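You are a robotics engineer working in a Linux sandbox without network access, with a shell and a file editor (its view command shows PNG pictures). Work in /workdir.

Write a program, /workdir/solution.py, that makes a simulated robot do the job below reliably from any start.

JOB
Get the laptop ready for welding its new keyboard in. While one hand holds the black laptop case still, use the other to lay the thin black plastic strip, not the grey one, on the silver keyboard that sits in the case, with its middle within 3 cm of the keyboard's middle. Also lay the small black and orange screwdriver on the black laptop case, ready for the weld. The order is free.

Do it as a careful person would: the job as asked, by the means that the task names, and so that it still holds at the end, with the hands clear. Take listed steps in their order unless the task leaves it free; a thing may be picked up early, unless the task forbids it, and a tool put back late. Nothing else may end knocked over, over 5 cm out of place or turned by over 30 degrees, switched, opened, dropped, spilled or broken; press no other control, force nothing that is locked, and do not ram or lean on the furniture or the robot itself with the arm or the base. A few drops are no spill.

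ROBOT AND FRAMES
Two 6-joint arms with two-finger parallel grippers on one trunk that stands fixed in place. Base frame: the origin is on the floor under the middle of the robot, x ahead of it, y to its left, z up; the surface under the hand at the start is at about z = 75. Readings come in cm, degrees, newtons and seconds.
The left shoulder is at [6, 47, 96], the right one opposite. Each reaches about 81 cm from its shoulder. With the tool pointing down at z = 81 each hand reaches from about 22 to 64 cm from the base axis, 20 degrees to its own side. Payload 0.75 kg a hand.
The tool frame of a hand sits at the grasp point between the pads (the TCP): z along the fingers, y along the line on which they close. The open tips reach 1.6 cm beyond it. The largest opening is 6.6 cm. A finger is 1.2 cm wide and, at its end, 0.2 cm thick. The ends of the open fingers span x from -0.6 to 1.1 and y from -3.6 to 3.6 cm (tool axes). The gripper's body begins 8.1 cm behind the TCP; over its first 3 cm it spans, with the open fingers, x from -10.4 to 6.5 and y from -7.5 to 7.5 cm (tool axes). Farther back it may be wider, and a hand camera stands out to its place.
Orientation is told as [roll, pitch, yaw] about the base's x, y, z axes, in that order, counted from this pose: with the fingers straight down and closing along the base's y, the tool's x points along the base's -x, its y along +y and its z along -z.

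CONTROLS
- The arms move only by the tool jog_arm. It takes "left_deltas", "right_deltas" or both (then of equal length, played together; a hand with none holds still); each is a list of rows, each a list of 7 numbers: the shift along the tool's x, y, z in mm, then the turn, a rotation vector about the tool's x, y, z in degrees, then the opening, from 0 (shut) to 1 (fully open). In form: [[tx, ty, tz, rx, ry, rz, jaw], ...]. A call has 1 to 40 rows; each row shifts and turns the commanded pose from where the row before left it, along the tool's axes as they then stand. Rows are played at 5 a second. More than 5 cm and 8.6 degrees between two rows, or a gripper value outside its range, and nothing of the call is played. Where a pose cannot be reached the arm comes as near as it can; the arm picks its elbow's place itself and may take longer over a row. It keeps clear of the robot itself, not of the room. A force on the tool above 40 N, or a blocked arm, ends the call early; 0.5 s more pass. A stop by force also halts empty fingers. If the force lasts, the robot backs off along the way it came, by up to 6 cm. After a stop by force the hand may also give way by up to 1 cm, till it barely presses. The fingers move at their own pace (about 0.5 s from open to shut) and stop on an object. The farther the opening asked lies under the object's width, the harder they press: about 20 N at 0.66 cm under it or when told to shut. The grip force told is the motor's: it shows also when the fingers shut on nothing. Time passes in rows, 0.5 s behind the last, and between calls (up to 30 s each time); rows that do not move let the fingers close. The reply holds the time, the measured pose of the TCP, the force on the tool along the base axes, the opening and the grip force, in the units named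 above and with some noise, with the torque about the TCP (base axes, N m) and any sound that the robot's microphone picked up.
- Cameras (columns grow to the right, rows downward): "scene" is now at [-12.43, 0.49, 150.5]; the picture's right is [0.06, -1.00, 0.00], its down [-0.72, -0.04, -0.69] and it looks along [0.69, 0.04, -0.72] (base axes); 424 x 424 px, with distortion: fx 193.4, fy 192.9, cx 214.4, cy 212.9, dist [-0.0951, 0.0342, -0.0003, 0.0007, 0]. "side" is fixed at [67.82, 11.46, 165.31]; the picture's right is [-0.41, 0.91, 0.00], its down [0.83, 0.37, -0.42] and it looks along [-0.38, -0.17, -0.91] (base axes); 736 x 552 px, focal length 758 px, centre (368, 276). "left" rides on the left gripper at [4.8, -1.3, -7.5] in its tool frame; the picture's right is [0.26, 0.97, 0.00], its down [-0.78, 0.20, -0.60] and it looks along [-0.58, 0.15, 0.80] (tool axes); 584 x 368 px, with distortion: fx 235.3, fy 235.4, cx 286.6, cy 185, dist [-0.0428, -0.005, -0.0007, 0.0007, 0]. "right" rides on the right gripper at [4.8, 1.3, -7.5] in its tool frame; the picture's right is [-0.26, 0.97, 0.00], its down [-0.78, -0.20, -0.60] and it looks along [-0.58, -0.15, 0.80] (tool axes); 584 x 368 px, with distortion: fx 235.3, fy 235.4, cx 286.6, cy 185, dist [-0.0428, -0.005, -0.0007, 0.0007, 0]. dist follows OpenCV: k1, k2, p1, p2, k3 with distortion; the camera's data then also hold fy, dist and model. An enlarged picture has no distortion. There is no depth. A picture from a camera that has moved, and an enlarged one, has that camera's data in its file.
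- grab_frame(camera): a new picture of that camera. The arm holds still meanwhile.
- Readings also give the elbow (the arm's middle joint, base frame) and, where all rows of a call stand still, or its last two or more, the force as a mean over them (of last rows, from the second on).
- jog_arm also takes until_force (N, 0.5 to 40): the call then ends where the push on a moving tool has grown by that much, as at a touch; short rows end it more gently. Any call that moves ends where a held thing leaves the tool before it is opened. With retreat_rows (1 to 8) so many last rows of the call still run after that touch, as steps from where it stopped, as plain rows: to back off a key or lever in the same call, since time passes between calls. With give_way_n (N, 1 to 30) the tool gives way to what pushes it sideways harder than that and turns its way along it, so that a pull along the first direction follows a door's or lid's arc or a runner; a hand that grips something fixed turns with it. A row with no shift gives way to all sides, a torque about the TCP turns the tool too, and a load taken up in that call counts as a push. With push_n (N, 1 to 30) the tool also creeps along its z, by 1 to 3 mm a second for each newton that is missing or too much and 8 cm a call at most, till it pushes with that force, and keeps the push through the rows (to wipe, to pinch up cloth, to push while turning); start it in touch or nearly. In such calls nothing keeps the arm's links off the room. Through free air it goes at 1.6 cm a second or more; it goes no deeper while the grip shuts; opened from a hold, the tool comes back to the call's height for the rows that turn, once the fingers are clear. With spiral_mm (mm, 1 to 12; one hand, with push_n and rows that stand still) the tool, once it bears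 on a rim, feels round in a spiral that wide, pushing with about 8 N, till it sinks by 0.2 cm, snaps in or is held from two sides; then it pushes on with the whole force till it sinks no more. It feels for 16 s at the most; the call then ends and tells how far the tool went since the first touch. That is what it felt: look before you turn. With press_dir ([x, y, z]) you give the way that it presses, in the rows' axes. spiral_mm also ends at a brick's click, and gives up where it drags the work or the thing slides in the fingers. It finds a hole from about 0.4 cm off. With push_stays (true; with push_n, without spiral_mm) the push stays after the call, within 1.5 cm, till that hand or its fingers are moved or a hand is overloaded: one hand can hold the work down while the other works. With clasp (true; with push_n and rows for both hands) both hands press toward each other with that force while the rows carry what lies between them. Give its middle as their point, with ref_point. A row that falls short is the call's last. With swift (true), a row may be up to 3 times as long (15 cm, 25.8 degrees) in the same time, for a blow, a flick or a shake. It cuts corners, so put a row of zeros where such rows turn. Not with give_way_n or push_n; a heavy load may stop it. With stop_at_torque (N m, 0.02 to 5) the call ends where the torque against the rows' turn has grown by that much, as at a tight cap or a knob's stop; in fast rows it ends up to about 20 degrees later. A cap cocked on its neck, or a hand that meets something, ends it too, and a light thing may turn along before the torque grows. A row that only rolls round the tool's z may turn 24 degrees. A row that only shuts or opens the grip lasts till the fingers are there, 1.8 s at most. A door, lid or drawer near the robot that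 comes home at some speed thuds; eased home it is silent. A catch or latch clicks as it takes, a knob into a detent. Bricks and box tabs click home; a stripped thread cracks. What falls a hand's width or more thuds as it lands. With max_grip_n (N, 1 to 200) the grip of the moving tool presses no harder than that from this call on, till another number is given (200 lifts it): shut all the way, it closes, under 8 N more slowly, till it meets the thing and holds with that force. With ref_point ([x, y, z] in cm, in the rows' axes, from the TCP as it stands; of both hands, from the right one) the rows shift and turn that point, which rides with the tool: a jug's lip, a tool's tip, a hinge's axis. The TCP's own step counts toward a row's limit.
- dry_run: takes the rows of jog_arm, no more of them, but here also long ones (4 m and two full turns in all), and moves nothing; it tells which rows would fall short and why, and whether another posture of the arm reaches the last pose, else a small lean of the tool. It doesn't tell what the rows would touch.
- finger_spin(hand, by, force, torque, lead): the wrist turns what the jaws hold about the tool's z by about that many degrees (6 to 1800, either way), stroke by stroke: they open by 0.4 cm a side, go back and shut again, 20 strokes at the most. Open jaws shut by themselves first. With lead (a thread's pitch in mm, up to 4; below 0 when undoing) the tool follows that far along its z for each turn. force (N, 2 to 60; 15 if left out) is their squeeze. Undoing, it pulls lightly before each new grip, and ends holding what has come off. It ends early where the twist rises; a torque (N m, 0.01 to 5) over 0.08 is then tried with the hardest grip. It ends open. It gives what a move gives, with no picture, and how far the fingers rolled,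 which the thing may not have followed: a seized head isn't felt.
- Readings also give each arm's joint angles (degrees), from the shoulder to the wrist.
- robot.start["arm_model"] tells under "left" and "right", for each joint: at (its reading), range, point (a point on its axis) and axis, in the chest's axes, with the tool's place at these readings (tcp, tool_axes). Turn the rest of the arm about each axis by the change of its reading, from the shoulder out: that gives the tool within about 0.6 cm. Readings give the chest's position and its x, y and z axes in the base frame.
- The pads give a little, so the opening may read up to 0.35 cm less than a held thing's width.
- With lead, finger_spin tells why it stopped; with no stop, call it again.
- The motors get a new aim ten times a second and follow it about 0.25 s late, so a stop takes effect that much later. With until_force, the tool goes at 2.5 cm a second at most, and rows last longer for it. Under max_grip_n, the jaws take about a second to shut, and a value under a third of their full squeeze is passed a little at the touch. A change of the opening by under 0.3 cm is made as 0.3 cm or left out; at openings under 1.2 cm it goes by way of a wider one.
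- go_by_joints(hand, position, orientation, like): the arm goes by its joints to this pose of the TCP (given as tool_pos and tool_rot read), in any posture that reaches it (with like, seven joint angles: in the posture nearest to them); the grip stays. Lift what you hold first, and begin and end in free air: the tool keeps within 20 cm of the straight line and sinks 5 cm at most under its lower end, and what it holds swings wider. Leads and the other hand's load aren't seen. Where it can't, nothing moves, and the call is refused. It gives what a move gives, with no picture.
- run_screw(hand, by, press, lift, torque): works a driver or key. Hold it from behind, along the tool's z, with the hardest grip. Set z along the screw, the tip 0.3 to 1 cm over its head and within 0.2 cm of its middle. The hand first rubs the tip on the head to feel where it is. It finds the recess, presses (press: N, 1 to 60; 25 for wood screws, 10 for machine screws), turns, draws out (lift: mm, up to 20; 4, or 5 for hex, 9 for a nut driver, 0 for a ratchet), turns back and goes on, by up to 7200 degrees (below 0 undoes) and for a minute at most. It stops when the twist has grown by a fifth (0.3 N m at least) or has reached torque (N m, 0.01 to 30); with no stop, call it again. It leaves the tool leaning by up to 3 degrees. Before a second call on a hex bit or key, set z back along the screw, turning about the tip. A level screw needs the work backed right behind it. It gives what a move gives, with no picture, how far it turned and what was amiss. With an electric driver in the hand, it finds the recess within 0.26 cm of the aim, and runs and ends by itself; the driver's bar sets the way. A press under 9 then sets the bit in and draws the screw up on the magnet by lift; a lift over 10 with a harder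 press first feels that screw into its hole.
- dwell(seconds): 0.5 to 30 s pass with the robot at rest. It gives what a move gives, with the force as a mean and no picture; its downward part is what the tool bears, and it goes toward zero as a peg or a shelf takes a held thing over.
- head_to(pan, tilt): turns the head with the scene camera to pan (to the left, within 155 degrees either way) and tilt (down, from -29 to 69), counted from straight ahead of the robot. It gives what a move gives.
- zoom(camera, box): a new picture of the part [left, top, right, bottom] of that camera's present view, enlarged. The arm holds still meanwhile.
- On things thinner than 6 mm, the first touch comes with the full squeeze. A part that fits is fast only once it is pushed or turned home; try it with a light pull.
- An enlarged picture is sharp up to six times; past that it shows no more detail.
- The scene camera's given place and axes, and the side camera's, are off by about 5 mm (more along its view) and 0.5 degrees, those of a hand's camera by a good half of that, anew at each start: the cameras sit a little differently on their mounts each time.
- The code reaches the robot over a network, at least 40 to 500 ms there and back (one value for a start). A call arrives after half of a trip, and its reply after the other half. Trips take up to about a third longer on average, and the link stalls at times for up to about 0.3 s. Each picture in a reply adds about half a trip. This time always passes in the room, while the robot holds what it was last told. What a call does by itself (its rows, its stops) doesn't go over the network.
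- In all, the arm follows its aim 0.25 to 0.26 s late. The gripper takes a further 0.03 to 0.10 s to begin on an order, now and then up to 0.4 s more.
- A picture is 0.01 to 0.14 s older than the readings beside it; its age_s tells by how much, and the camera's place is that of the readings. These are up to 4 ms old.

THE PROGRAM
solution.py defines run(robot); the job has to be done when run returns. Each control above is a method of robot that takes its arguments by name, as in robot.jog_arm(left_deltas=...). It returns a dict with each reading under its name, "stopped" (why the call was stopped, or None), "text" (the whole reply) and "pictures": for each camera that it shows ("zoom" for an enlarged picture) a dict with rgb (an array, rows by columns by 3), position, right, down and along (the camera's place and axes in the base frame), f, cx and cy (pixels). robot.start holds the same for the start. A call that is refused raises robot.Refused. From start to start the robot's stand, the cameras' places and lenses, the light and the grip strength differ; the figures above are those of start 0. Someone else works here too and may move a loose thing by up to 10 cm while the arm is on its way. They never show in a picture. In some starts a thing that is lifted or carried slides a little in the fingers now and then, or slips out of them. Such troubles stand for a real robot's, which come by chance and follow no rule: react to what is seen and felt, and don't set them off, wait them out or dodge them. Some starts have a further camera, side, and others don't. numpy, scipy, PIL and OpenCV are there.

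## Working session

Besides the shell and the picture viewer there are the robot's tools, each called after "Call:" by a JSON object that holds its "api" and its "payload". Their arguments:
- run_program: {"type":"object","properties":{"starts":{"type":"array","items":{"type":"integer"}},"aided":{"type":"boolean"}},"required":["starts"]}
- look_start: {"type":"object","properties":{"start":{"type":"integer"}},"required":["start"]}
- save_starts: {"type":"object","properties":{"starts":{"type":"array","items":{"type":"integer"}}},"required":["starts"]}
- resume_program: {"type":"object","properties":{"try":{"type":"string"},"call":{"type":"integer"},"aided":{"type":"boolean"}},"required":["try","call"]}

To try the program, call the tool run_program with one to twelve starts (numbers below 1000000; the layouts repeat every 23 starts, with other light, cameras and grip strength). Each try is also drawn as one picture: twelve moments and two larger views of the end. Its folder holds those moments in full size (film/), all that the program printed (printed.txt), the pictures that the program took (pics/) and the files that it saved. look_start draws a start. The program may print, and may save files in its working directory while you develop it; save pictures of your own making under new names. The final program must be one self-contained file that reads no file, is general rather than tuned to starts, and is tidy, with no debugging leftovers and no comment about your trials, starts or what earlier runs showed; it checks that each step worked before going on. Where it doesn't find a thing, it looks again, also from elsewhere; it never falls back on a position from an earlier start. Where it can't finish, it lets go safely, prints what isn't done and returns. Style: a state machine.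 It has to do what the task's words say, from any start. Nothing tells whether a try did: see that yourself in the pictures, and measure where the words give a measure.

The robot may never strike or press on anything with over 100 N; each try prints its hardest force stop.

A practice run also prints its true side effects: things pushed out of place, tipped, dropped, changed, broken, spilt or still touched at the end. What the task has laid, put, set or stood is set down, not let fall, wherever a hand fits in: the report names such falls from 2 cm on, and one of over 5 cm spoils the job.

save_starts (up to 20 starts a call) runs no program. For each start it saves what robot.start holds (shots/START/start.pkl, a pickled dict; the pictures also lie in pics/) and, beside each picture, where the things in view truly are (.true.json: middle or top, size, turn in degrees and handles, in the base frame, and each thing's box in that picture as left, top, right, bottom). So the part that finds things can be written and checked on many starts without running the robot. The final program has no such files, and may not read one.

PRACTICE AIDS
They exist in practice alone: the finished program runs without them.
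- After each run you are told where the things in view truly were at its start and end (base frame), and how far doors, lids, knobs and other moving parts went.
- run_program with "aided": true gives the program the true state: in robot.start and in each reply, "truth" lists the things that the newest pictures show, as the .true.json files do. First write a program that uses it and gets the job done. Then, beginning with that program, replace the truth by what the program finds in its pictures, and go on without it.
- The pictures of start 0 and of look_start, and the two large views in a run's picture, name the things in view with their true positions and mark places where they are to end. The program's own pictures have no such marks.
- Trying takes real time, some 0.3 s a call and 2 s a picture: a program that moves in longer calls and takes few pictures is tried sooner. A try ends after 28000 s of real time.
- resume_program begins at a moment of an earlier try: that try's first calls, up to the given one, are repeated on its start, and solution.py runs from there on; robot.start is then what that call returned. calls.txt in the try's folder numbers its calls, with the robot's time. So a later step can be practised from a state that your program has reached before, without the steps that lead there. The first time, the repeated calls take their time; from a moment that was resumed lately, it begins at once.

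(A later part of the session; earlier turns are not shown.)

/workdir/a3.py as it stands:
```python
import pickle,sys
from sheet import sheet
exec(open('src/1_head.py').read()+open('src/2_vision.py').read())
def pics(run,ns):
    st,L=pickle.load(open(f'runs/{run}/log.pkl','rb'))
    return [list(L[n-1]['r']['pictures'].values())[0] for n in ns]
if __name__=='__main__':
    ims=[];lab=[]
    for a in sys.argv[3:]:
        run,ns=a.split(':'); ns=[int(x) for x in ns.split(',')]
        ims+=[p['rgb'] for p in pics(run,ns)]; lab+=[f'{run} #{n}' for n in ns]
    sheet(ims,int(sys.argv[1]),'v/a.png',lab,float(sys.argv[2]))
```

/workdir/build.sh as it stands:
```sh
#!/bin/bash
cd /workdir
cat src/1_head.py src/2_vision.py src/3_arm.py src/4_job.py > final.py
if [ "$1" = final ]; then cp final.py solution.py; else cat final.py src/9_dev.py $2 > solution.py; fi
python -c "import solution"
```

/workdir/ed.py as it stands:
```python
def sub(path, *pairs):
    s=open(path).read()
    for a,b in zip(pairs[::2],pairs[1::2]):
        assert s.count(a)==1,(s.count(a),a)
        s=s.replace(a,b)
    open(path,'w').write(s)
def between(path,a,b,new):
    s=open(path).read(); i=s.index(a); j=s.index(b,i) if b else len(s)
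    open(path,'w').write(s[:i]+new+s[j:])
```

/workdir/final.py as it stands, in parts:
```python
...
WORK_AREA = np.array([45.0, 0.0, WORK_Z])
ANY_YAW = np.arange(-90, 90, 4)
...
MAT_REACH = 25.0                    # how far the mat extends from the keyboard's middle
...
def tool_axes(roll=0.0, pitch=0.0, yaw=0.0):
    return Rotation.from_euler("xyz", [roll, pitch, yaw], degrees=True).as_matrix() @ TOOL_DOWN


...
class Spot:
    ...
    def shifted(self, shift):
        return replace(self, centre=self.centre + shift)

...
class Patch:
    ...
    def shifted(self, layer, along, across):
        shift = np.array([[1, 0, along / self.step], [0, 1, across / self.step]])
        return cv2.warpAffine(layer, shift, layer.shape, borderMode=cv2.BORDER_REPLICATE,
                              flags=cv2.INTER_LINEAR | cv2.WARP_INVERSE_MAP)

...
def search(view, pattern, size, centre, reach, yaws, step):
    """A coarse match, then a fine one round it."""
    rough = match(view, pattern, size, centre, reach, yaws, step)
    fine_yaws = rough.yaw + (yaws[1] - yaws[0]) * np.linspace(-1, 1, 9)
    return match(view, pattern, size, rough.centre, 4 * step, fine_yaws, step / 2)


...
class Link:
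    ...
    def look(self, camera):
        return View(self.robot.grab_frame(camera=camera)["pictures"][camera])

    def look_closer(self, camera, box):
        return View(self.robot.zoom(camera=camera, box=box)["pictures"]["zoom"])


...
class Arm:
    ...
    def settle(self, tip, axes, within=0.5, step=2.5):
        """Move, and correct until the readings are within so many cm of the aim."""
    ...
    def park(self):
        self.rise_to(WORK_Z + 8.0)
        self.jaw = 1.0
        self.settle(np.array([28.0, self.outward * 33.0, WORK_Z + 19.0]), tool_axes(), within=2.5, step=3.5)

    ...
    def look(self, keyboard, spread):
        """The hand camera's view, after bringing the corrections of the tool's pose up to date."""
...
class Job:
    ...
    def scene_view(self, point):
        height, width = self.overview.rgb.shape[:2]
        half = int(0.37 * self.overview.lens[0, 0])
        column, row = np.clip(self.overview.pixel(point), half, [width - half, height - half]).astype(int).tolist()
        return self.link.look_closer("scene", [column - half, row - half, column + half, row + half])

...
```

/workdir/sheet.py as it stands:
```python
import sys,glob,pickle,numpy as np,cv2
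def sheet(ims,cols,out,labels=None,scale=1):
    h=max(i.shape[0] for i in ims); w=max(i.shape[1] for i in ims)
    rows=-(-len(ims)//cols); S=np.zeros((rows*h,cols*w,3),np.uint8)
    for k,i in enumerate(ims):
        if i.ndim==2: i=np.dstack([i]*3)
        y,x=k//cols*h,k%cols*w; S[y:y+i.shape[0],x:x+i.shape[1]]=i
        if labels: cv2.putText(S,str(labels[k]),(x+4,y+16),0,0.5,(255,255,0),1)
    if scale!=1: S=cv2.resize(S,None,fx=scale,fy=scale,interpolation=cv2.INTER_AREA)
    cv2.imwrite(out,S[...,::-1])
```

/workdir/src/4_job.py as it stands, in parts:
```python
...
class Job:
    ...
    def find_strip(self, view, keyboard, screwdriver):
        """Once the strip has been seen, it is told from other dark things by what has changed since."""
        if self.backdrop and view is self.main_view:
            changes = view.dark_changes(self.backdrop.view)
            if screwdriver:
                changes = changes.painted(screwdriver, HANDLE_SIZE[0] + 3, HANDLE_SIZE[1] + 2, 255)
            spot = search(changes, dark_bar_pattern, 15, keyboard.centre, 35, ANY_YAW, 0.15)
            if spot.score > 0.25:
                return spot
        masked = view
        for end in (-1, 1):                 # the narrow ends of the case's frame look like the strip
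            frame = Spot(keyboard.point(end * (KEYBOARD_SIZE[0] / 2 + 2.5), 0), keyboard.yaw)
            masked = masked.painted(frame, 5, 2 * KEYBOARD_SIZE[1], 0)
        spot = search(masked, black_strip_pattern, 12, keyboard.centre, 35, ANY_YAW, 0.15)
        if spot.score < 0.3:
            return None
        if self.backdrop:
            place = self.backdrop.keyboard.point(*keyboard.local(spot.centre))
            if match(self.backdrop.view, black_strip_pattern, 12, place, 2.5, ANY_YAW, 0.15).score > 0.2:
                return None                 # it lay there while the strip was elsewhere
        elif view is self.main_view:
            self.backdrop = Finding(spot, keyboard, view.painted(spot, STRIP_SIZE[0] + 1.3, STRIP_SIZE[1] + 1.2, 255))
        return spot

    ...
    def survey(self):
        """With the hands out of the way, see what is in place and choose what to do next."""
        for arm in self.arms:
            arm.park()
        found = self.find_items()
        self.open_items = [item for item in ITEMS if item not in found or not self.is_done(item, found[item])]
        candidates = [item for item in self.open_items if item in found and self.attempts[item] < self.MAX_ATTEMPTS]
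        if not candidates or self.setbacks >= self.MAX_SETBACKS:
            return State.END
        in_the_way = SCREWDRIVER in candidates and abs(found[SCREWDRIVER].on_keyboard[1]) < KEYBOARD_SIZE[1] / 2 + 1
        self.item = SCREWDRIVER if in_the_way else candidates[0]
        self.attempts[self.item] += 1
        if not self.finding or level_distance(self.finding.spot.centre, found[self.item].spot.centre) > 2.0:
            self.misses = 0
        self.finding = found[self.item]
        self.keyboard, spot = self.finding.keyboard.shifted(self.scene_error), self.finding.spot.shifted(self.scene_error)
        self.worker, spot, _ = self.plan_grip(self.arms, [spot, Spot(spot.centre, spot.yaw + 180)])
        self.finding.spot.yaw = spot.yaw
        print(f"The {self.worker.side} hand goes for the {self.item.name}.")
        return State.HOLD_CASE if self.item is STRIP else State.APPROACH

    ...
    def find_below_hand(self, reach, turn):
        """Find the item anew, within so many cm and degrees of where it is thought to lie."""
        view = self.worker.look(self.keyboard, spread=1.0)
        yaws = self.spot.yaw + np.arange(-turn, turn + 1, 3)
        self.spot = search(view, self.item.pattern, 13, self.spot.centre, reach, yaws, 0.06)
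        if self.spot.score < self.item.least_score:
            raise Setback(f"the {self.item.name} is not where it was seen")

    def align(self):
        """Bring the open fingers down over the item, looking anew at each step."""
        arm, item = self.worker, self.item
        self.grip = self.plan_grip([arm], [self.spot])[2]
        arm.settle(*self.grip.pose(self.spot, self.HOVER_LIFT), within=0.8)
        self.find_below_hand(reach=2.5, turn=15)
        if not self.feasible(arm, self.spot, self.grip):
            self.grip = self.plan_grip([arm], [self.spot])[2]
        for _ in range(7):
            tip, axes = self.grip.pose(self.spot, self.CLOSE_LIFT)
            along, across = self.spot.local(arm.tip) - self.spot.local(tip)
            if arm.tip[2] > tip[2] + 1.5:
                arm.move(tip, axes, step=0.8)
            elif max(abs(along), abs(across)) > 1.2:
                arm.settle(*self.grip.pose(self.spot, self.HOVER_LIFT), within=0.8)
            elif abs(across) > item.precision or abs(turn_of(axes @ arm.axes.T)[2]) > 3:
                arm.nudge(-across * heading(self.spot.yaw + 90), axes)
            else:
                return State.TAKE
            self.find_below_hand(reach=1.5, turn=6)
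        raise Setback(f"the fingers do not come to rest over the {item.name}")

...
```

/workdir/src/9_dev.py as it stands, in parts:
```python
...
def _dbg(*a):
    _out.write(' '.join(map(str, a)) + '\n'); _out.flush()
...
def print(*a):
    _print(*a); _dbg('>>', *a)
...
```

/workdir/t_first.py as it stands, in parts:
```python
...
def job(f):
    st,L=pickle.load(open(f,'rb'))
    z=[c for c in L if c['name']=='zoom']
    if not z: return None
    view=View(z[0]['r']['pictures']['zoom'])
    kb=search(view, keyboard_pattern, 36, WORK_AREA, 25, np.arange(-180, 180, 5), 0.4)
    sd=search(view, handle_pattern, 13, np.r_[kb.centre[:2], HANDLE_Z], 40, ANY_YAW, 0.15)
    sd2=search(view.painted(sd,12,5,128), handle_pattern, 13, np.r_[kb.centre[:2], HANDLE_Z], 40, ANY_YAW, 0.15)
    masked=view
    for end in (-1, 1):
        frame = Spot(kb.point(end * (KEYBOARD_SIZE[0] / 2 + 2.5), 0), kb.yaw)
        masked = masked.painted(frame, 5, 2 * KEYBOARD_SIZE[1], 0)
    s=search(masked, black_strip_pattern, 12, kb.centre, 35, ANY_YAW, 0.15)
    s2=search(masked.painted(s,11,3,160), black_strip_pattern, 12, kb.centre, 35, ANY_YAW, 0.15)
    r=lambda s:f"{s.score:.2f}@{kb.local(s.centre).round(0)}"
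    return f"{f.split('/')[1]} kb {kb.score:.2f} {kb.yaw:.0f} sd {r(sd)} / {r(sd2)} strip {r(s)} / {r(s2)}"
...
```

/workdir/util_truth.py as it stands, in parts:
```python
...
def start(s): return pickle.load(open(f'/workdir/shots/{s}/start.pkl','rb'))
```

```bash
cd /workdir && python - <<'EOF'
from ed import *
sub('src/4_job.py',
"spot = search(masked, black_strip_pattern, 12, keyboard.centre, 35, ANY_YAW, 0.15)",
"spot = search(masked, black_strip_pattern, 12, keyboard.centre, MAT_REACH, ANY_YAW, 0.15)",
"""        self.keyboard, spot = self.finding.keyboard.shifted(self.scene_error), self.finding.spot.shifted(self.scene_error)
""",
"""        self.keyboard = self.finding.keyboard.shifted(self.scene_error)
        spot = self.finding.spot.shifted(self.scene_error)
""",
"self.find_below_hand(reach=2.5, turn=15)","self.find_below_hand(reach=2.5, turn=18)")
sub('t_first.py',"black_strip_pattern, 12, kb.centre, 35, ANY_YAW, 0.15)\n    s2","black_strip_pattern, 12, kb.centre, 25, ANY_YAW, 0.15)\n    s2",
"160), black_strip_pattern, 12, kb.centre, 35","160), black_strip_pattern, 12, kb.centre, 25")
EOF
./build.sh dev; python t_first.py 'runs/01*/log.pkl' 2>&1 | tail -14 | sed 's/sd.*strip//'
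```

```text
010_start0 kb 0.45 89  0.72@[  3. -12.] / 0.28@[12. 15.]
013_start7 kb 0.44 90  0.80@[  3. -12.] / 0.22@[6. 7.]
012_start2 kb 0.47 90  0.80@[  3. -13.] / 0.22@[-9. -9.]
012_start4 kb 0.42 90  0.80@[  3. -12.] / 0.24@[5. 7.]
014_start10 kb 0.43 89  0.80@[  3. -12.] / 0.22@[5. 7.]
014_start11 kb 0.39 90  0.63@[  3. -12.] / 0.19@[-20.   8.]
015_start12 kb 0.45 90  0.80@[  3. -12.] / 0.26@[-9. -8.]
016_start13 kb 0.46 90  0.79@[  3. -12.] / 0.20@[5. 7.]
015_start14 kb 0.43 90  0.66@[  3. -12.] / 0.19@[-20.  -8.]
016_start15 kb 0.41 90  0.72@[  3. -12.] / 0.22@[ 9. -8.]
016_start16 kb 0.44 90  0.79@[  3. -12.] / 0.19@[-16.  -8.]
016_start17 kb 0.44 90  0.73@[  3. -12.] / 0.19@[-17.   8.]
016_start18 kb 0.42 90  0.79@[  3. -12.] / 0.18@[20. -8.]
016_start19 kb 0.39 90  0.80@[  3. -12.] / -0.03@[ 6. 12.]
```

```bash
cd /workdir && python - <<'EOF'
from ed import *
sub('src/4_job.py',"if spot.score < 0.3:","if spot.score < 0.35:")
EOF
cat > src/view_hook.py <<'EOF'

# ---- dev: the first k viewpoints show nothing
_vp = Job.viewpoints
def _v(self):
    k = [1, 3, 4][int(abs(self.link.robot.start['left_tool_pos'][0]) * 100) % 3] if SKIP is None else SKIP
    for n, view in enumerate(_vp(self)):
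        if n >= k:
            _dbg('>> view', n)
            yield view
SKIP = 3
Job.viewpoints = _v
EOF
./build.sh dev src/view_hook.py
```

```text
(no output)
```

Call:
{"api": "run_program", "payload": {"starts": [20,2,4], "aided": true}}

```text
start 20: the program ran to its end; ended at 366 s after 176 calls; force stops 0; side effects: none; picture: runs/017_start20/film.png
truly, at the start (base frame, cm): black plastic strip middle [47.2, 6.8, 75.7], turned -106.0 degrees; laptop top case middle [32.1, 4.0, 75.6], turned -90.0 degrees; new laptop keyboard middle [35.2, 4.3, 75.6], turned -90.0 degrees; small screwdriver middle [56.1, -9.5, 76.7], turned 84.0 degrees; keyboard flat lead end middle [37.0, -8.6, 78.3], turned to -0.0 degrees (shut -25.0, open 150.0); keyboard flat lead middle [31.7, -10.4, 77.8], turned to -0.1 degrees (shut -25.0, open 150.0); pliers middle [29.9, -22.2, 75.8], turned -178.0 degrees; green soldering iron middle [31.1, 30.0, 76.3], turned -72.0 degrees; steel bracket middle [43.5, 29.2, 75.1], turned -90.0 degrees; tweezers arm middle [52.0, -4.6, 76.1], turned to -0.0 degrees (shut 0.0, open 3.0); steel tweezers middle [52.0, -5.1, 75.6], turned -94.0 degrees; steel pry tool middle [45.4, 0.6, 75.4], turned -92.0 degrees; first parts box lid middle [53.0, 21.1, 75.9], turned to -0.0 degrees (shut 0.0, open 186.0); second parts box lid middle [53.0, 16.6, 75.9], turned to -0.0 degrees (shut 0.0, open 186.0); old laptop keyboard middle [46.0, -33.1, 75.3], turned 2.0 degrees; silicone repair mat middle [40.7, 3.3, 75.4], turned -90.0 degrees
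truly, at the end (base frame, cm): black plastic strip middle [47.2, 6.9, 75.7], turned -106.0 degrees; laptop top case middle [32.1, 4.2, 75.6], turned -90.0 degrees; new laptop keyboard middle [35.2, 4.5, 75.6], turned -90.0 degrees; small screwdriver middle [56.1, -9.4, 76.7], turned 84.0 degrees; green soldering iron middle [31.1, 30.0, 76.3], turned -72.0 degrees; pliers middle [29.9, -22.2, 75.8], turned -178.0 degrees; thermometer switch middle [36.2, -50.3, 78.1], turned to -12.0 degrees (shut -12.0, open 12.0); steel bracket middle [43.5, 29.2, 75.1], turned -90.0 degrees; old laptop keyboard middle [46.0, -33.1, 75.3], turned 2.0 degrees; tip thermometer middle [41.0, -48.0, 76.6], turned -90.0 degrees; keyboard flat lead middle [31.9, -10.2, 77.6], turned to -4.6 degrees (shut -25.0, open 150.0); small wooden brush middle [51.0, -33.0, 75.9], turned -165.0 degrees; keyboard flat lead end middle [37.2, -8.4, 77.6], turned to -1.2 degrees (shut -25.0, open 150.0); big flat screwdriver middle [26.7, -61.4, 76.2], turned -90.0 degrees; first parts box lid middle [53.1, 21.2, 75.9], turned to -0.0 degrees (shut 0.0, open 186.0); sponge middle [55.0, -46.0, 76.6]
truly, parts that move: keyboard flat lead end turns from -25 (shut) to 150 (open) degrees: -0 at the start, -1.2 to -0 on the way, -1.2 at the end; keyboard flat lead turns from -25 (shut) to 150 (open) degrees: -0.1 at the start, -4.6 to -0.1 on the way, -4.6 at the end; tweezers arm turns from 0 (shut) to 3 (open) degrees: -0 at the start, -0 to -0 on the way, -0 at the end; first parts box lid turns from 0 (shut) to 186 (open) degrees: -0 at the start, -0 to -0 on the way, -0 at the end; second parts box lid turns from 0 (shut) to 186 (open) degrees: -0 at the start, -0 to -0 on the way, -0 at the end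; thermometer switch turns from -12 (shut) to 12 (open) degrees: -12 at the start, -12 to -12 on the way, -12 at the end; third parts box lid turns from 0 (shut) to 186 (open) degrees: 185.6 at the start, 185.6 to 185.8 on the way, 185.8 at the end
The right hand goes for the black strip.
HOLD_CASE: the palm rest is out of reach
The left hand goes for the black strip.
HOLD_CASE: the palm rest is out of reach
The left hand goes for the black strip.
HOLD_CASE: the palm rest is out of reach
The right hand goes for the black strip.
HOLD_CASE: the palm rest is out of reach
The left hand goes for the black strip.
ALIGN: the fingers do not come to rest over the black strip
The left hand goes for the black strip.
ALIGN: the fingers do not come to rest over the black strip
The left hand goes for the black strip.
ALIGN: the fingers do not come to rest over the black strip
Not done: the black strip is not seen in its place.
Not done: the screwdriver is not seen in its place.

start 2: the program ran to its end; ended at 516 s after 197 calls; force stops 0; side effects: none; picture: runs/017_start2/film.png
truly, at the start (base frame, cm): black plastic strip middle [47.2, 6.8, 75.7], turned -106.0 degrees; laptop top case middle [32.1, 4.0, 75.6], turned -90.0 degrees; new laptop keyboard middle [35.2, 4.3, 75.6], turned -90.0 degrees; small screwdriver middle [56.1, -9.5, 76.7], turned 84.0 degrees; keyboard flat lead end middle [37.0, -8.6, 78.3], turned to -0.0 degrees (shut -25.0, open 150.0); keyboard flat lead middle [31.7, -10.4, 77.8], turned to -0.1 degrees (shut -25.0, open 150.0); pliers middle [29.9, -22.2, 75.8], turned -178.0 degrees; green soldering iron middle [31.1, 30.0, 76.3], turned -72.0 degrees; steel pry tool middle [45.4, 0.6, 75.4], turned -92.0 degrees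; silicone repair mat middle [40.7, 3.3, 75.4], turned -90.0 degrees; tweezers arm middle [52.0, -4.6, 76.1], turned to -0.0 degrees (shut 0.0, open 3.0); steel tweezers middle [52.0, -5.1, 75.6], turned -94.0 degrees; steel bracket middle [43.5, 29.2, 75.1], turned -90.0 degrees; second parts box lid middle [53.0, 16.6, 75.9], turned to -0.0 degrees (shut 0.0, open 186.0); first parts box lid middle [53.0, 21.1, 75.9], turned to -0.0 degrees (shut 0.0, open 186.0); grey plastic strip middle [53.2, 5.8, 75.6], turned -97.0 degrees
truly, at the end (base frame, cm): black plastic strip middle [47.2, 6.8, 75.7], turned -106.0 degrees; laptop top case middle [32.1, 4.0, 75.6], turned -90.0 degrees; new laptop keyboard middle [35.2, 4.3, 75.6], turned -90.0 degrees; small screwdriver middle [56.1, -9.5, 76.7], turned 84.0 degrees; green soldering iron middle [31.1, 30.0, 76.3], turned -72.0 degrees; pliers middle [29.9, -22.2, 75.8], turned -178.0 degrees; thermometer switch middle [36.2, -50.3, 78.1], turned to -12.0 degrees (shut -12.0, open 12.0); steel bracket middle [43.5, 29.2, 75.1], turned -90.0 degrees; old laptop keyboard middle [46.0, -33.1, 75.3], turned 2.0 degrees; tip thermometer middle [41.0, -48.0, 76.6], turned -90.0 degrees; keyboard flat lead middle [31.7, -10.4, 77.8], turned to -0.1 degrees (shut -25.0, open 150.0); small wooden brush middle [51.0, -33.0, 75.9], turned -165.0 degrees; keyboard flat lead end middle [37.0, -8.6, 78.3], turned to -0.0 degrees (shut -25.0, open 150.0); big flat screwdriver middle [26.7, -61.4, 76.2], turned -90.0 degrees; first parts box lid middle [53.0, 21.1, 75.9], turned to -0.0 degrees (shut 0.0, open 186.0); sponge middle [55.0, -46.0, 76.6]
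truly, parts that move: keyboard flat lead end turns from -25 (shut) to 150 (open) degrees: -0 at the start, -0 to -0 on the way, -0 at the end; keyboard flat lead turns from -25 (shut) to 150 (open) degrees: -0.1 at the start, -0.1 to -0.1 on the way, -0.1 at the end; tweezers arm turns from 0 (shut) to 3 (open) degrees: -0 at the start, -0 to -0 on the way, -0 at the end; second parts box lid turns from 0 (shut) to 186 (open) degrees: -0 at the start, -0 to -0 on the way, -0 at the end; first parts box lid turns from 0 (shut) to 186 (open) degrees: -0 at the start, -0 to -0 on the way, -0 at the end; thermometer switch turns from -12 (shut) to 12 (open) degrees: -12 at the start, -12 to -12 on the way, -12 at the end; third parts box lid turns from 0 (shut) to 186 (open) degrees: 185.6 at the start, 185.6 to 185.6 on the way, 185.6 at the end
The right hand goes for the black strip.
HOLD_CASE: the palm rest is out of reach
The left hand goes for the black strip.
HOLD_CASE: the palm rest is out of reach
The left hand goes for the screwdriver.
ALIGN: jog_arm was stopped: stopped in row 23 (left hand): the arm was blocked (arm near the robot's body); the commanded pose is now the measured one
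The left hand goes for the screwdriver.
ALIGN: jog_arm was stopped: stopped in row 25 (left hand): the arm was blocked (arm near the robot's body); the commanded pose is now the measured one
The left hand goes for the screwdriver.
ALIGN: jog_arm was stopped: stopped in row 26 (left hand): the arm was blocked (arm near the robot's body); the commanded pose is now the measured one
The left hand goes for the screwdriver.
ALIGN: the screwdriver is not where it was seen
The left hand goes for the screwdriver.
ALIGN: the screwdriver is not where it was seen
The left hand goes for the black strip.
HOLD_CASE: the palm rest is out of reach
The left hand goes for the black strip.
HOLD_CASE: the palm rest is out of reach
The left hand goes for the black strip.
HOLD_CASE: the palm rest is out of reach
The left hand goes for the black strip.
HOLD_CASE: the palm rest is out of reach
The left hand goes for the black strip.
HOLD_CASE: the palm rest is out of reach
The left hand goes for the screwdriver.
ALIGN: the screwdriver is not where it was seen
The left hand goes for the screwdriver.
ALIGN: the screwdriver is not where it was seen
Not done: the black strip is not seen in its place.
Not done: the screwdriver is not seen in its place.

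start 4: the program ran to its end; ended at 295 s after 110 calls; force stops 0; side effects: none; picture: runs/017_start4/film.png
truly, at the start (base frame, cm): black plastic strip middle [47.2, 11.8, 75.7], turned -106.0 degrees; laptop top case middle [32.1, 9.0, 75.6], turned -90.0 degrees; new laptop keyboard middle [35.2, 9.3, 75.6], turned -90.0 degrees; small screwdriver middle [56.1, -4.5, 76.7], turned 84.0 degrees; keyboard flat lead middle [31.7, -5.4, 77.8], turned to -0.1 degrees (shut -25.0, open 150.0); keyboard flat lead end middle [37.0, -3.6, 78.3], turned to -0.0 degrees (shut -25.0, open 150.0); pliers middle [29.9, -17.2, 75.8], turned -178.0 degrees; steel bracket middle [43.5, 34.2, 75.1], turned -90.0 degrees; first parts box lid middle [53.0, 26.1, 75.9], turned to -0.0 degrees (shut 0.0, open 186.0); second parts box lid middle [53.0, 21.6, 75.9], turned to -0.0 degrees (shut 0.0, open 186.0); steel pry tool middle [45.4, 5.6, 75.4], turned -92.0 degrees; green soldering iron middle [31.1, 35.0, 76.3], turned -72.0 degrees; silicone repair mat middle [40.7, 8.3, 75.4], turned -90.0 degrees; tweezers arm middle [52.0, 0.4, 76.1], turned to -0.0 degrees (shut 0.0, open 3.0); soldering iron stand middle [58.0, 36.1, 79.7], turned -117.0 degrees; steel tweezers middle [52.0, -0.1, 75.6], turned -94.0 degrees
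truly, at the end (base frame, cm): black plastic strip middle [47.2, 11.8, 75.7], turned -106.0 degrees; laptop top case middle [31.9, 9.1, 75.6], turned -90.0 degrees; new laptop keyboard middle [35.0, 9.4, 75.6], turned -90.0 degrees; small screwdriver middle [56.1, -4.5, 76.7], turned 84.0 degrees; green soldering iron middle [31.1, 35.0, 76.3], turned -72.0 degrees; thermometer switch middle [36.2, -45.3, 78.1], turned to -12.0 degrees (shut -12.0, open 12.0); tip thermometer middle [41.0, -43.0, 76.6], turned -90.0 degrees; steel bracket middle [43.5, 34.2, 75.1], turned -90.0 degrees; pliers middle [29.9, -17.2, 75.8], turned -178.0 degrees; old laptop keyboard middle [46.0, -28.1, 75.3], turned 2.0 degrees; big flat screwdriver middle [26.7, -56.4, 76.2], turned -90.0 degrees; small wooden brush middle [51.0, -28.0, 75.9], turned -165.0 degrees; first parts box lid middle [53.0, 26.1, 75.9], turned to -0.0 degrees (shut 0.0, open 186.0); second parts box lid middle [53.0, 21.6, 75.9], turned to -0.0 degrees (shut 0.0, open 186.0); keyboard flat lead middle [31.6, -5.3, 77.7], turned to -1.4 degrees (shut -25.0, open 150.0); sponge middle [55.0, -41.0, 76.6]
truly, parts that move: keyboard flat lead turns from -25 (shut) to 150 (open) degrees: -0.1 at the start, -1.4 to -0.1 on the way, -1.4 at the end; keyboard flat lead end turns from -25 (shut) to 150 (open) degrees: -0 at the start, -0.3 to -0 on the way, -0.3 at the end; first parts box lid turns from 0 (shut) to 186 (open) degrees: -0 at the start, -0 to -0 on the way, -0 at the end; second parts box lid turns from 0 (shut) to 186 (open) degrees: -0 at the start, -0 to -0 on the way, -0 at the end; tweezers arm turns from 0 (shut) to 3 (open) degrees: -0 at the start, -0 to -0 on the way, -0 at the end; thermometer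 switch turns from -12 (shut) to 12 (open) degrees: -12 at the start, -12 to -12 on the way, -12 at the end; third parts box lid turns from 0 (shut) to 186 (open) degrees: 185.6 at the start, 185.6 to 185.8 on the way, 185.8 at the end
The left hand goes for the black strip.
HOLD_CASE: the palm rest is out of reach
The left hand goes for the black strip.
ALIGN: the left arm does not get to its aim
The left hand goes for the black strip.
HOLD_CASE: the palm rest is out of reach
The left hand goes for the black strip.
HOLD_CASE: the palm rest is out of reach
The left hand goes for the black strip.
HOLD_CASE: the palm rest is out of reach
The left hand goes for the black strip.
HOLD_CASE: the palm rest is out of reach
The left hand goes for the black strip.
HOLD_CASE: the palm rest is out of reach
Not done: the black strip is not seen in its place.
Not done: the screwdriver is not seen in its place.
```

```bash
cd /workdir && head -32 runs/017_start20/out.txt | grep -v '^      aim' | cut -c1-170; python a3.py 2 1.0 017_start20:$(grep grab_frame runs/017_start20/out.txt | head -2 | cut -d' ' -f1 | tr -d '#' | paste -sd,) 017_start4:$(grep grab_frame runs/017_start4/out.txt | head -2 | cut -d' ' -f1 | tr -d '#' | paste -sd,)
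```

```text
#1 t=1.7 follow<move<_m l n=5 p=[27.9, 32.85, 96.52] r=[-0.6, -0.5, 0.0] F=[8.7, -6.4, 4.8] w=6.6  
#2 t=3.7 follow<move<_m r n=6 p=[27.91, -32.92, 96.55] r=[0.4, -0.4, -0.1] F=[11.1, 8.2, 2.8] w=6.6  
#3 zoom {'camera': 'scene', 'box': [159, 103, 315, 259]}
#4 zoom {'camera': 'scene', 'box': [122, 85, 278, 241]}
#5 zoom {'camera': 'scene', 'box': [201, 94, 357, 250]}
#6 t=8.9 follow<move<_m l n=16 p=[45.34, 14.61, 96.4] r=[0.9, 19.3, 90.4] F=[-12.7, 9.0, -2.2] w=6.6  
#7 grab_frame {'camera': 'left'}
   E=[-1.5  0.3  0.9] shift=[0. 0. 0.]
#8 t=13.4 follow<move<_m l n=16 p=[27.82, 33.13, 96.71] r=[0.9, -1.1, -0.8] F=[10.0, -5.2, 2.8] w=6.6  
>> view 3
   keyboard_pattern [36.   3.8 75.7] yaw=91.2 s=0.30
   handle_pattern [21.88 39.46 77.  ] yaw=-74.0 s=0.61
   black_strip_pattern [24.9   6.65 75.7 ] yaw=80.0 s=0.30
#9 t=19.3 follow<move<_m r n=16 p=[45.25, -14.33, 96.41] r=[-0.9, 19.5, -90.0] F=[-17.3, -11.9, -4.3] w=6.6  
#10 grab_frame {'camera': 'right'}
   E=[-0.6 -2.3 -0.6] shift=[0. 0. 0.]
#11 t=23.9 follow<move<_m r n=16 p=[28.02, -33.12, 96.75] r=[1.0, 1.3, 0.1] F=[13.0, 6.6, 2.0] w=6.6  
>> view 4
   keyboard_pattern [23.8 -2.  75.7] yaw=91.2 s=0.32
   handle_pattern [ 55.54 -12.03  77.  ] yaw=67.0 s=0.00
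   black_strip_pattern [20.66 -9.37 75.7 ] yaw=88.0 s=0.59
   plan right 88 Grip(shift=0, roll=0, pitch=0, goal_lean=0)
>> The right hand goes for the black strip.
#12 t=29.7 follow<move<_m l n=16 p=[24.09, -1.08, 86.2] r=[-0.1, 25.6, 90.5] F=[-5.0, 12.5, 1.8] w=3.0  
#13 grab_frame {'camera': 'left'}
```

View /workdir/v/a.png

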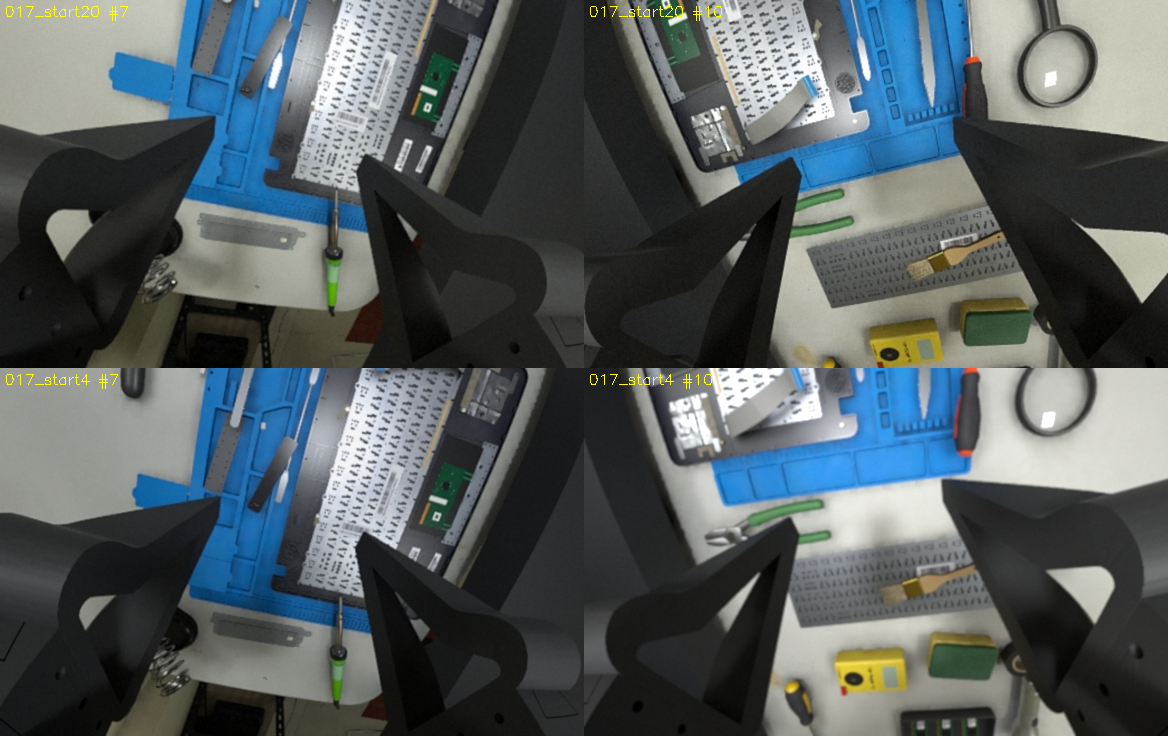

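```bash
cd /workdir && cat > src/look_hook.py <<'EOF'

# ---- dev: lookout poses
def _r(self):
    for arm in self.arms: arm.park()
    self.scene_view(WORK_AREA)
    for side in (1, -1): self.scene_view(WORK_AREA + [8.0, side * 18.0, 0.0])
    for arm in self.arms:
        for tip, pitch in (([30, arm.outward * 6, 112], -12), ([32, arm.outward * 6, 103], -20)):
            try:
                arm.settle(np.array(tip, float), tool_axes(0, pitch, -15 * arm.outward), within=2.0)
                self.link.look(arm.side)
                self.link.look_closer(arm.side, [120, 0, 464, 150])
            except Setback as e: print(e)
        arm.park()
Job.run = _r
EOF
./build.sh dev src/look_hook.py
```

```text
(no output)
```

Call:
{"api": "run_program", "payload": {"starts": [0,4], "aided": true}}

```text
start 0: the program ran to its end; ended at 24 s after 19 calls; force stops 0; side effects: none; picture: runs/018_start0/film.png
truly, at the start (base frame, cm): black plastic strip middle [52.2, 6.8, 75.7], turned -106.0 degrees; laptop top case middle [37.1, 4.0, 75.6], turned -90.0 degrees; new laptop keyboard middle [40.2, 4.3, 75.6], turned -90.0 degrees; small screwdriver middle [61.1, -9.5, 76.7], turned 84.0 degrees; green soldering iron middle [36.1, 30.0, 76.3], turned -72.0 degrees; steel bracket middle [48.5, 29.2, 75.1], turned -90.0 degrees; keyboard flat lead middle [36.7, -10.4, 77.8], turned to -0.1 degrees (shut -25.0, open 150.0); keyboard flat lead end middle [42.0, -8.6, 78.3], turned to -0.0 degrees (shut -25.0, open 150.0); first parts box lid middle [58.0, 21.1, 75.9], turned to -0.0 degrees (shut 0.0, open 186.0); second parts box lid middle [58.0, 16.6, 75.9], turned to -0.0 degrees (shut 0.0, open 186.0); pliers middle [34.9, -22.2,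 75.8], turned -178.0 degrees; silicone repair mat middle [45.7, 3.3, 75.4], turned -90.0 degrees; soldering iron stand middle [63.0, 31.1, 79.7], turned -117.0 degrees; grey plastic strip middle [58.2, 5.8, 75.6], turned -97.0 degrees; steel pry tool middle [50.4, 0.6, 75.4], turned -92.0 degrees; third parts box lid middle [65.0, 12.5, 75.5], turned to 185.6 degrees (shut 0.0, open 186.0)
truly, at the end (base frame, cm): black plastic strip middle [52.2, 6.8, 75.7], turned -106.0 degrees; laptop top case middle [37.1, 4.0, 75.6], turned -90.0 degrees; new laptop keyboard middle [40.2, 4.3, 75.6], turned -90.0 degrees; small screwdriver middle [61.1, -9.5, 76.7], turned 84.0 degrees; green soldering iron middle [36.1, 30.0, 76.3], turned -72.0 degrees; pliers middle [34.9, -22.2, 75.8], turned -178.0 degrees; thermometer switch middle [41.2, -50.3, 78.1], turned to -12.0 degrees (shut -12.0, open 12.0); steel bracket middle [48.5, 29.2, 75.1], turned -90.0 degrees; tip thermometer middle [46.0, -48.0, 76.6], turned -90.0 degrees; keyboard flat lead middle [36.7, -10.4, 77.8], turned to -0.1 degrees (shut -25.0, open 150.0); old laptop keyboard middle [51.0, -33.1, 75.3], turned 2.0 degrees; big flat screwdriver middle [31.7, -61.4, 76.2], turned -90.0 degrees; keyboard flat lead end middle [42.0, -8.6, 78.3], turned to -0.0 degrees (shut -25.0, open 150.0); small wooden brush middle [56.0, -33.0, 75.9], turned -165.0 degrees; first parts box lid middle [58.0, 21.1, 75.9], turned to -0.0 degrees (shut 0.0, open 186.0); sponge middle [60.0, -46.0, 76.6]
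truly, parts that move: keyboard flat lead turns from -25 (shut) to 150 (open) degrees: -0.1 at the start, -0.1 to -0.1 on the way, -0.1 at the end; keyboard flat lead end turns from -25 (shut) to 150 (open) degrees: -0 at the start, -0 to -0 on the way, -0 at the end; first parts box lid turns from 0 (shut) to 186 (open) degrees: -0 at the start, -0 to -0 on the way, -0 at the end; second parts box lid turns from 0 (shut) to 186 (open) degrees: -0 at the start, -0 to -0 on the way, -0 at the end; third parts box lid turns from 0 (shut) to 186 (open) degrees: 185.6 at the start, 185.6 to 185.6 on the way, 185.6 at the end; tweezers arm turns from 0 (shut) to 3 (open) degrees: -0 at the start, -0 to -0 on the way, -0 at the end; thermometer switch turns from -12 (shut) to 12 (open) degrees: -12 at the start, -12 to -12 on the way, -12 at the end

start 4: the program ran to its end; ended at 29 s after 19 calls; force stops 0; side effects: none; picture: runs/018_start4/film.png
truly, at the start (base frame, cm): black plastic strip middle [47.2, 11.8, 75.7], turned -106.0 degrees; laptop top case middle [32.1, 9.0, 75.6], turned -90.0 degrees; new laptop keyboard middle [35.2, 9.3, 75.6], turned -90.0 degrees; small screwdriver middle [56.1, -4.5, 76.7], turned 84.0 degrees; keyboard flat lead middle [31.7, -5.4, 77.8], turned to -0.1 degrees (shut -25.0, open 150.0); keyboard flat lead end middle [37.0, -3.6, 78.3], turned to -0.0 degrees (shut -25.0, open 150.0); pliers middle [29.9, -17.2, 75.8], turned -178.0 degrees; steel bracket middle [43.5, 34.2, 75.1], turned -90.0 degrees; first parts box lid middle [53.0, 26.1, 75.9], turned to -0.0 degrees (shut 0.0, open 186.0); second parts box lid middle [53.0, 21.6, 75.9], turned to -0.0 degrees (shut 0.0, open 186.0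); steel pry tool middle [45.4, 5.6, 75.4], turned -92.0 degrees; green soldering iron middle [31.1, 35.0, 76.3], turned -72.0 degrees; silicone repair mat middle [40.7, 8.3, 75.4], turned -90.0 degrees; tweezers arm middle [52.0, 0.4, 76.1], turned to -0.0 degrees (shut 0.0, open 3.0); soldering iron stand middle [58.0, 36.1, 79.7], turned -117.0 degrees; steel tweezers middle [52.0, -0.1, 75.6], turned -94.0 degrees
truly, at the end (base frame, cm): black plastic strip middle [47.2, 11.8, 75.7], turned -106.0 degrees; laptop top case middle [32.1, 9.0, 75.6], turned -90.0 degrees; new laptop keyboard middle [35.2, 9.3, 75.6], turned -90.0 degrees; small screwdriver middle [56.1, -4.5, 76.7], turned 84.0 degrees; green soldering iron middle [31.1, 35.0, 76.3], turned -72.0 degrees; thermometer switch middle [36.2, -45.3, 78.1], turned to -12.0 degrees (shut -12.0, open 12.0); tip thermometer middle [41.0, -43.0, 76.6], turned -90.0 degrees; pliers middle [29.9, -17.2, 75.8], turned -178.0 degrees; steel bracket middle [43.5, 34.2, 75.1], turned -90.0 degrees; old laptop keyboard middle [46.0, -28.1, 75.3], turned 2.0 degrees; big flat screwdriver middle [26.7, -56.4, 76.2], turned -90.0 degrees; small wooden brush middle [51.0, -28.0, 75.9], turned -165.0 degrees; first parts box lid middle [53.0, 26.1, 75.9], turned to -0.0 degrees (shut 0.0, open 186.0); keyboard flat lead middle [31.7, -5.4, 77.8], turned to -0.1 degrees (shut -25.0, open 150.0); sponge middle [55.0, -41.0, 76.6]; second parts box lid middle [53.0, 21.6, 75.9], turned to -0.0 degrees (shut 0.0, open 186.0)
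truly, parts that move: keyboard flat lead turns from -25 (shut) to 150 (open) degrees: -0.1 at the start, -0.1 to -0.1 on the way, -0.1 at the end; keyboard flat lead end turns from -25 (shut) to 150 (open) degrees: -0 at the start, -0 to -0 on the way, -0 at the end; first parts box lid turns from 0 (shut) to 186 (open) degrees: -0 at the start, -0 to -0 on the way, -0 at the end; second parts box lid turns from 0 (shut) to 186 (open) degrees: -0 at the start, -0 to -0 on the way, -0 at the end; tweezers arm turns from 0 (shut) to 3 (open) degrees: -0 at the start, -0 to -0 on the way, -0 at the end; thermometer switch turns from -12 (shut) to 12 (open) degrees: -12 at the start, -12 to -12 on the way, -12 at the end
```

```bash
cd /workdir && grep -v '^      aim' runs/018_start0/out.txt | cut -c1-130; python a3.py 3 0.75 018_start0:7,10,14 018_start4:7,10,14 018_start0:8,11,3
```

```text
#1 t=1.9 follow<move<_m l n=6 p=[28.12, 33.11, 96.56] r=[-0.2, -0.4, 0.0] F=[9.4, -7.2, 2.9] w=6.61  
#2 t=4.0 follow<move<_m r n=7 p=[27.92, -32.95, 96.38] r=[0.5, -0.2, 0.0] F=[10.2, 7.4, 2.1] w=6.61  
#3 zoom {'camera': 'scene', 'box': [151, 163, 293, 305]}
#4 zoom {'camera': 'scene', 'box': [116, 149, 258, 291]}
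#5 zoom {'camera': 'scene', 'box': [187, 152, 329, 294]}
#6 t=8.7 follow<move<_m l n=13 p=[29.87, 5.47, 112.82] r=[1.0, -11.3, -14.8] F=[-8.3, 19.2, -14.5] w=6.61  
#7 grab_frame {'camera': 'left'}
#8 zoom {'camera': 'left', 'box': [120, 0, 464, 150]}
#9 t=11.1 follow<move<_m l n=4 p=[31.33, 6.3, 104.5] r=[0.1, -20.0, -15.4] F=[9.5, -17.5, 5.1] w=6.61  
#10 grab_frame {'camera': 'left'}
#11 zoom {'camera': 'left', 'box': [120, 0, 464, 150]}
#12 t=14.4 follow<move<_m l n=9 p=[28.03, 32.74, 96.56] r=[-1.3, -0.4, -0.3] F=[10.8, -6.5, 0.7] w=6.61  
#13 t=17.8 follow<move<_m r n=13 p=[29.93, -5.46, 113.13] r=[-1.0, -11.6, 15.1] F=[-8.7, -19.5, -15.1] w=6.61  
#14 grab_frame {'camera': 'right'}
#15 zoom {'camera': 'right', 'box': [120, 0, 464, 150]}
#16 t=20.1 follow<move<_m r n=4 p=[31.45, -6.17, 104.45] r=[-0.1, -19.8, 15.3] F=[8.9, 19.0, 6.2] w=6.61  
#17 grab_frame {'camera': 'right'}
#18 zoom {'camera': 'right', 'box': [120, 0, 464, 150]}
#19 t=23.6 follow<move<_m r n=9 p=[27.83, -33.05, 96.32] r=[1.3, -0.2, 0.2] F=[11.4, 8.7, -0.8] w=6.61  
```

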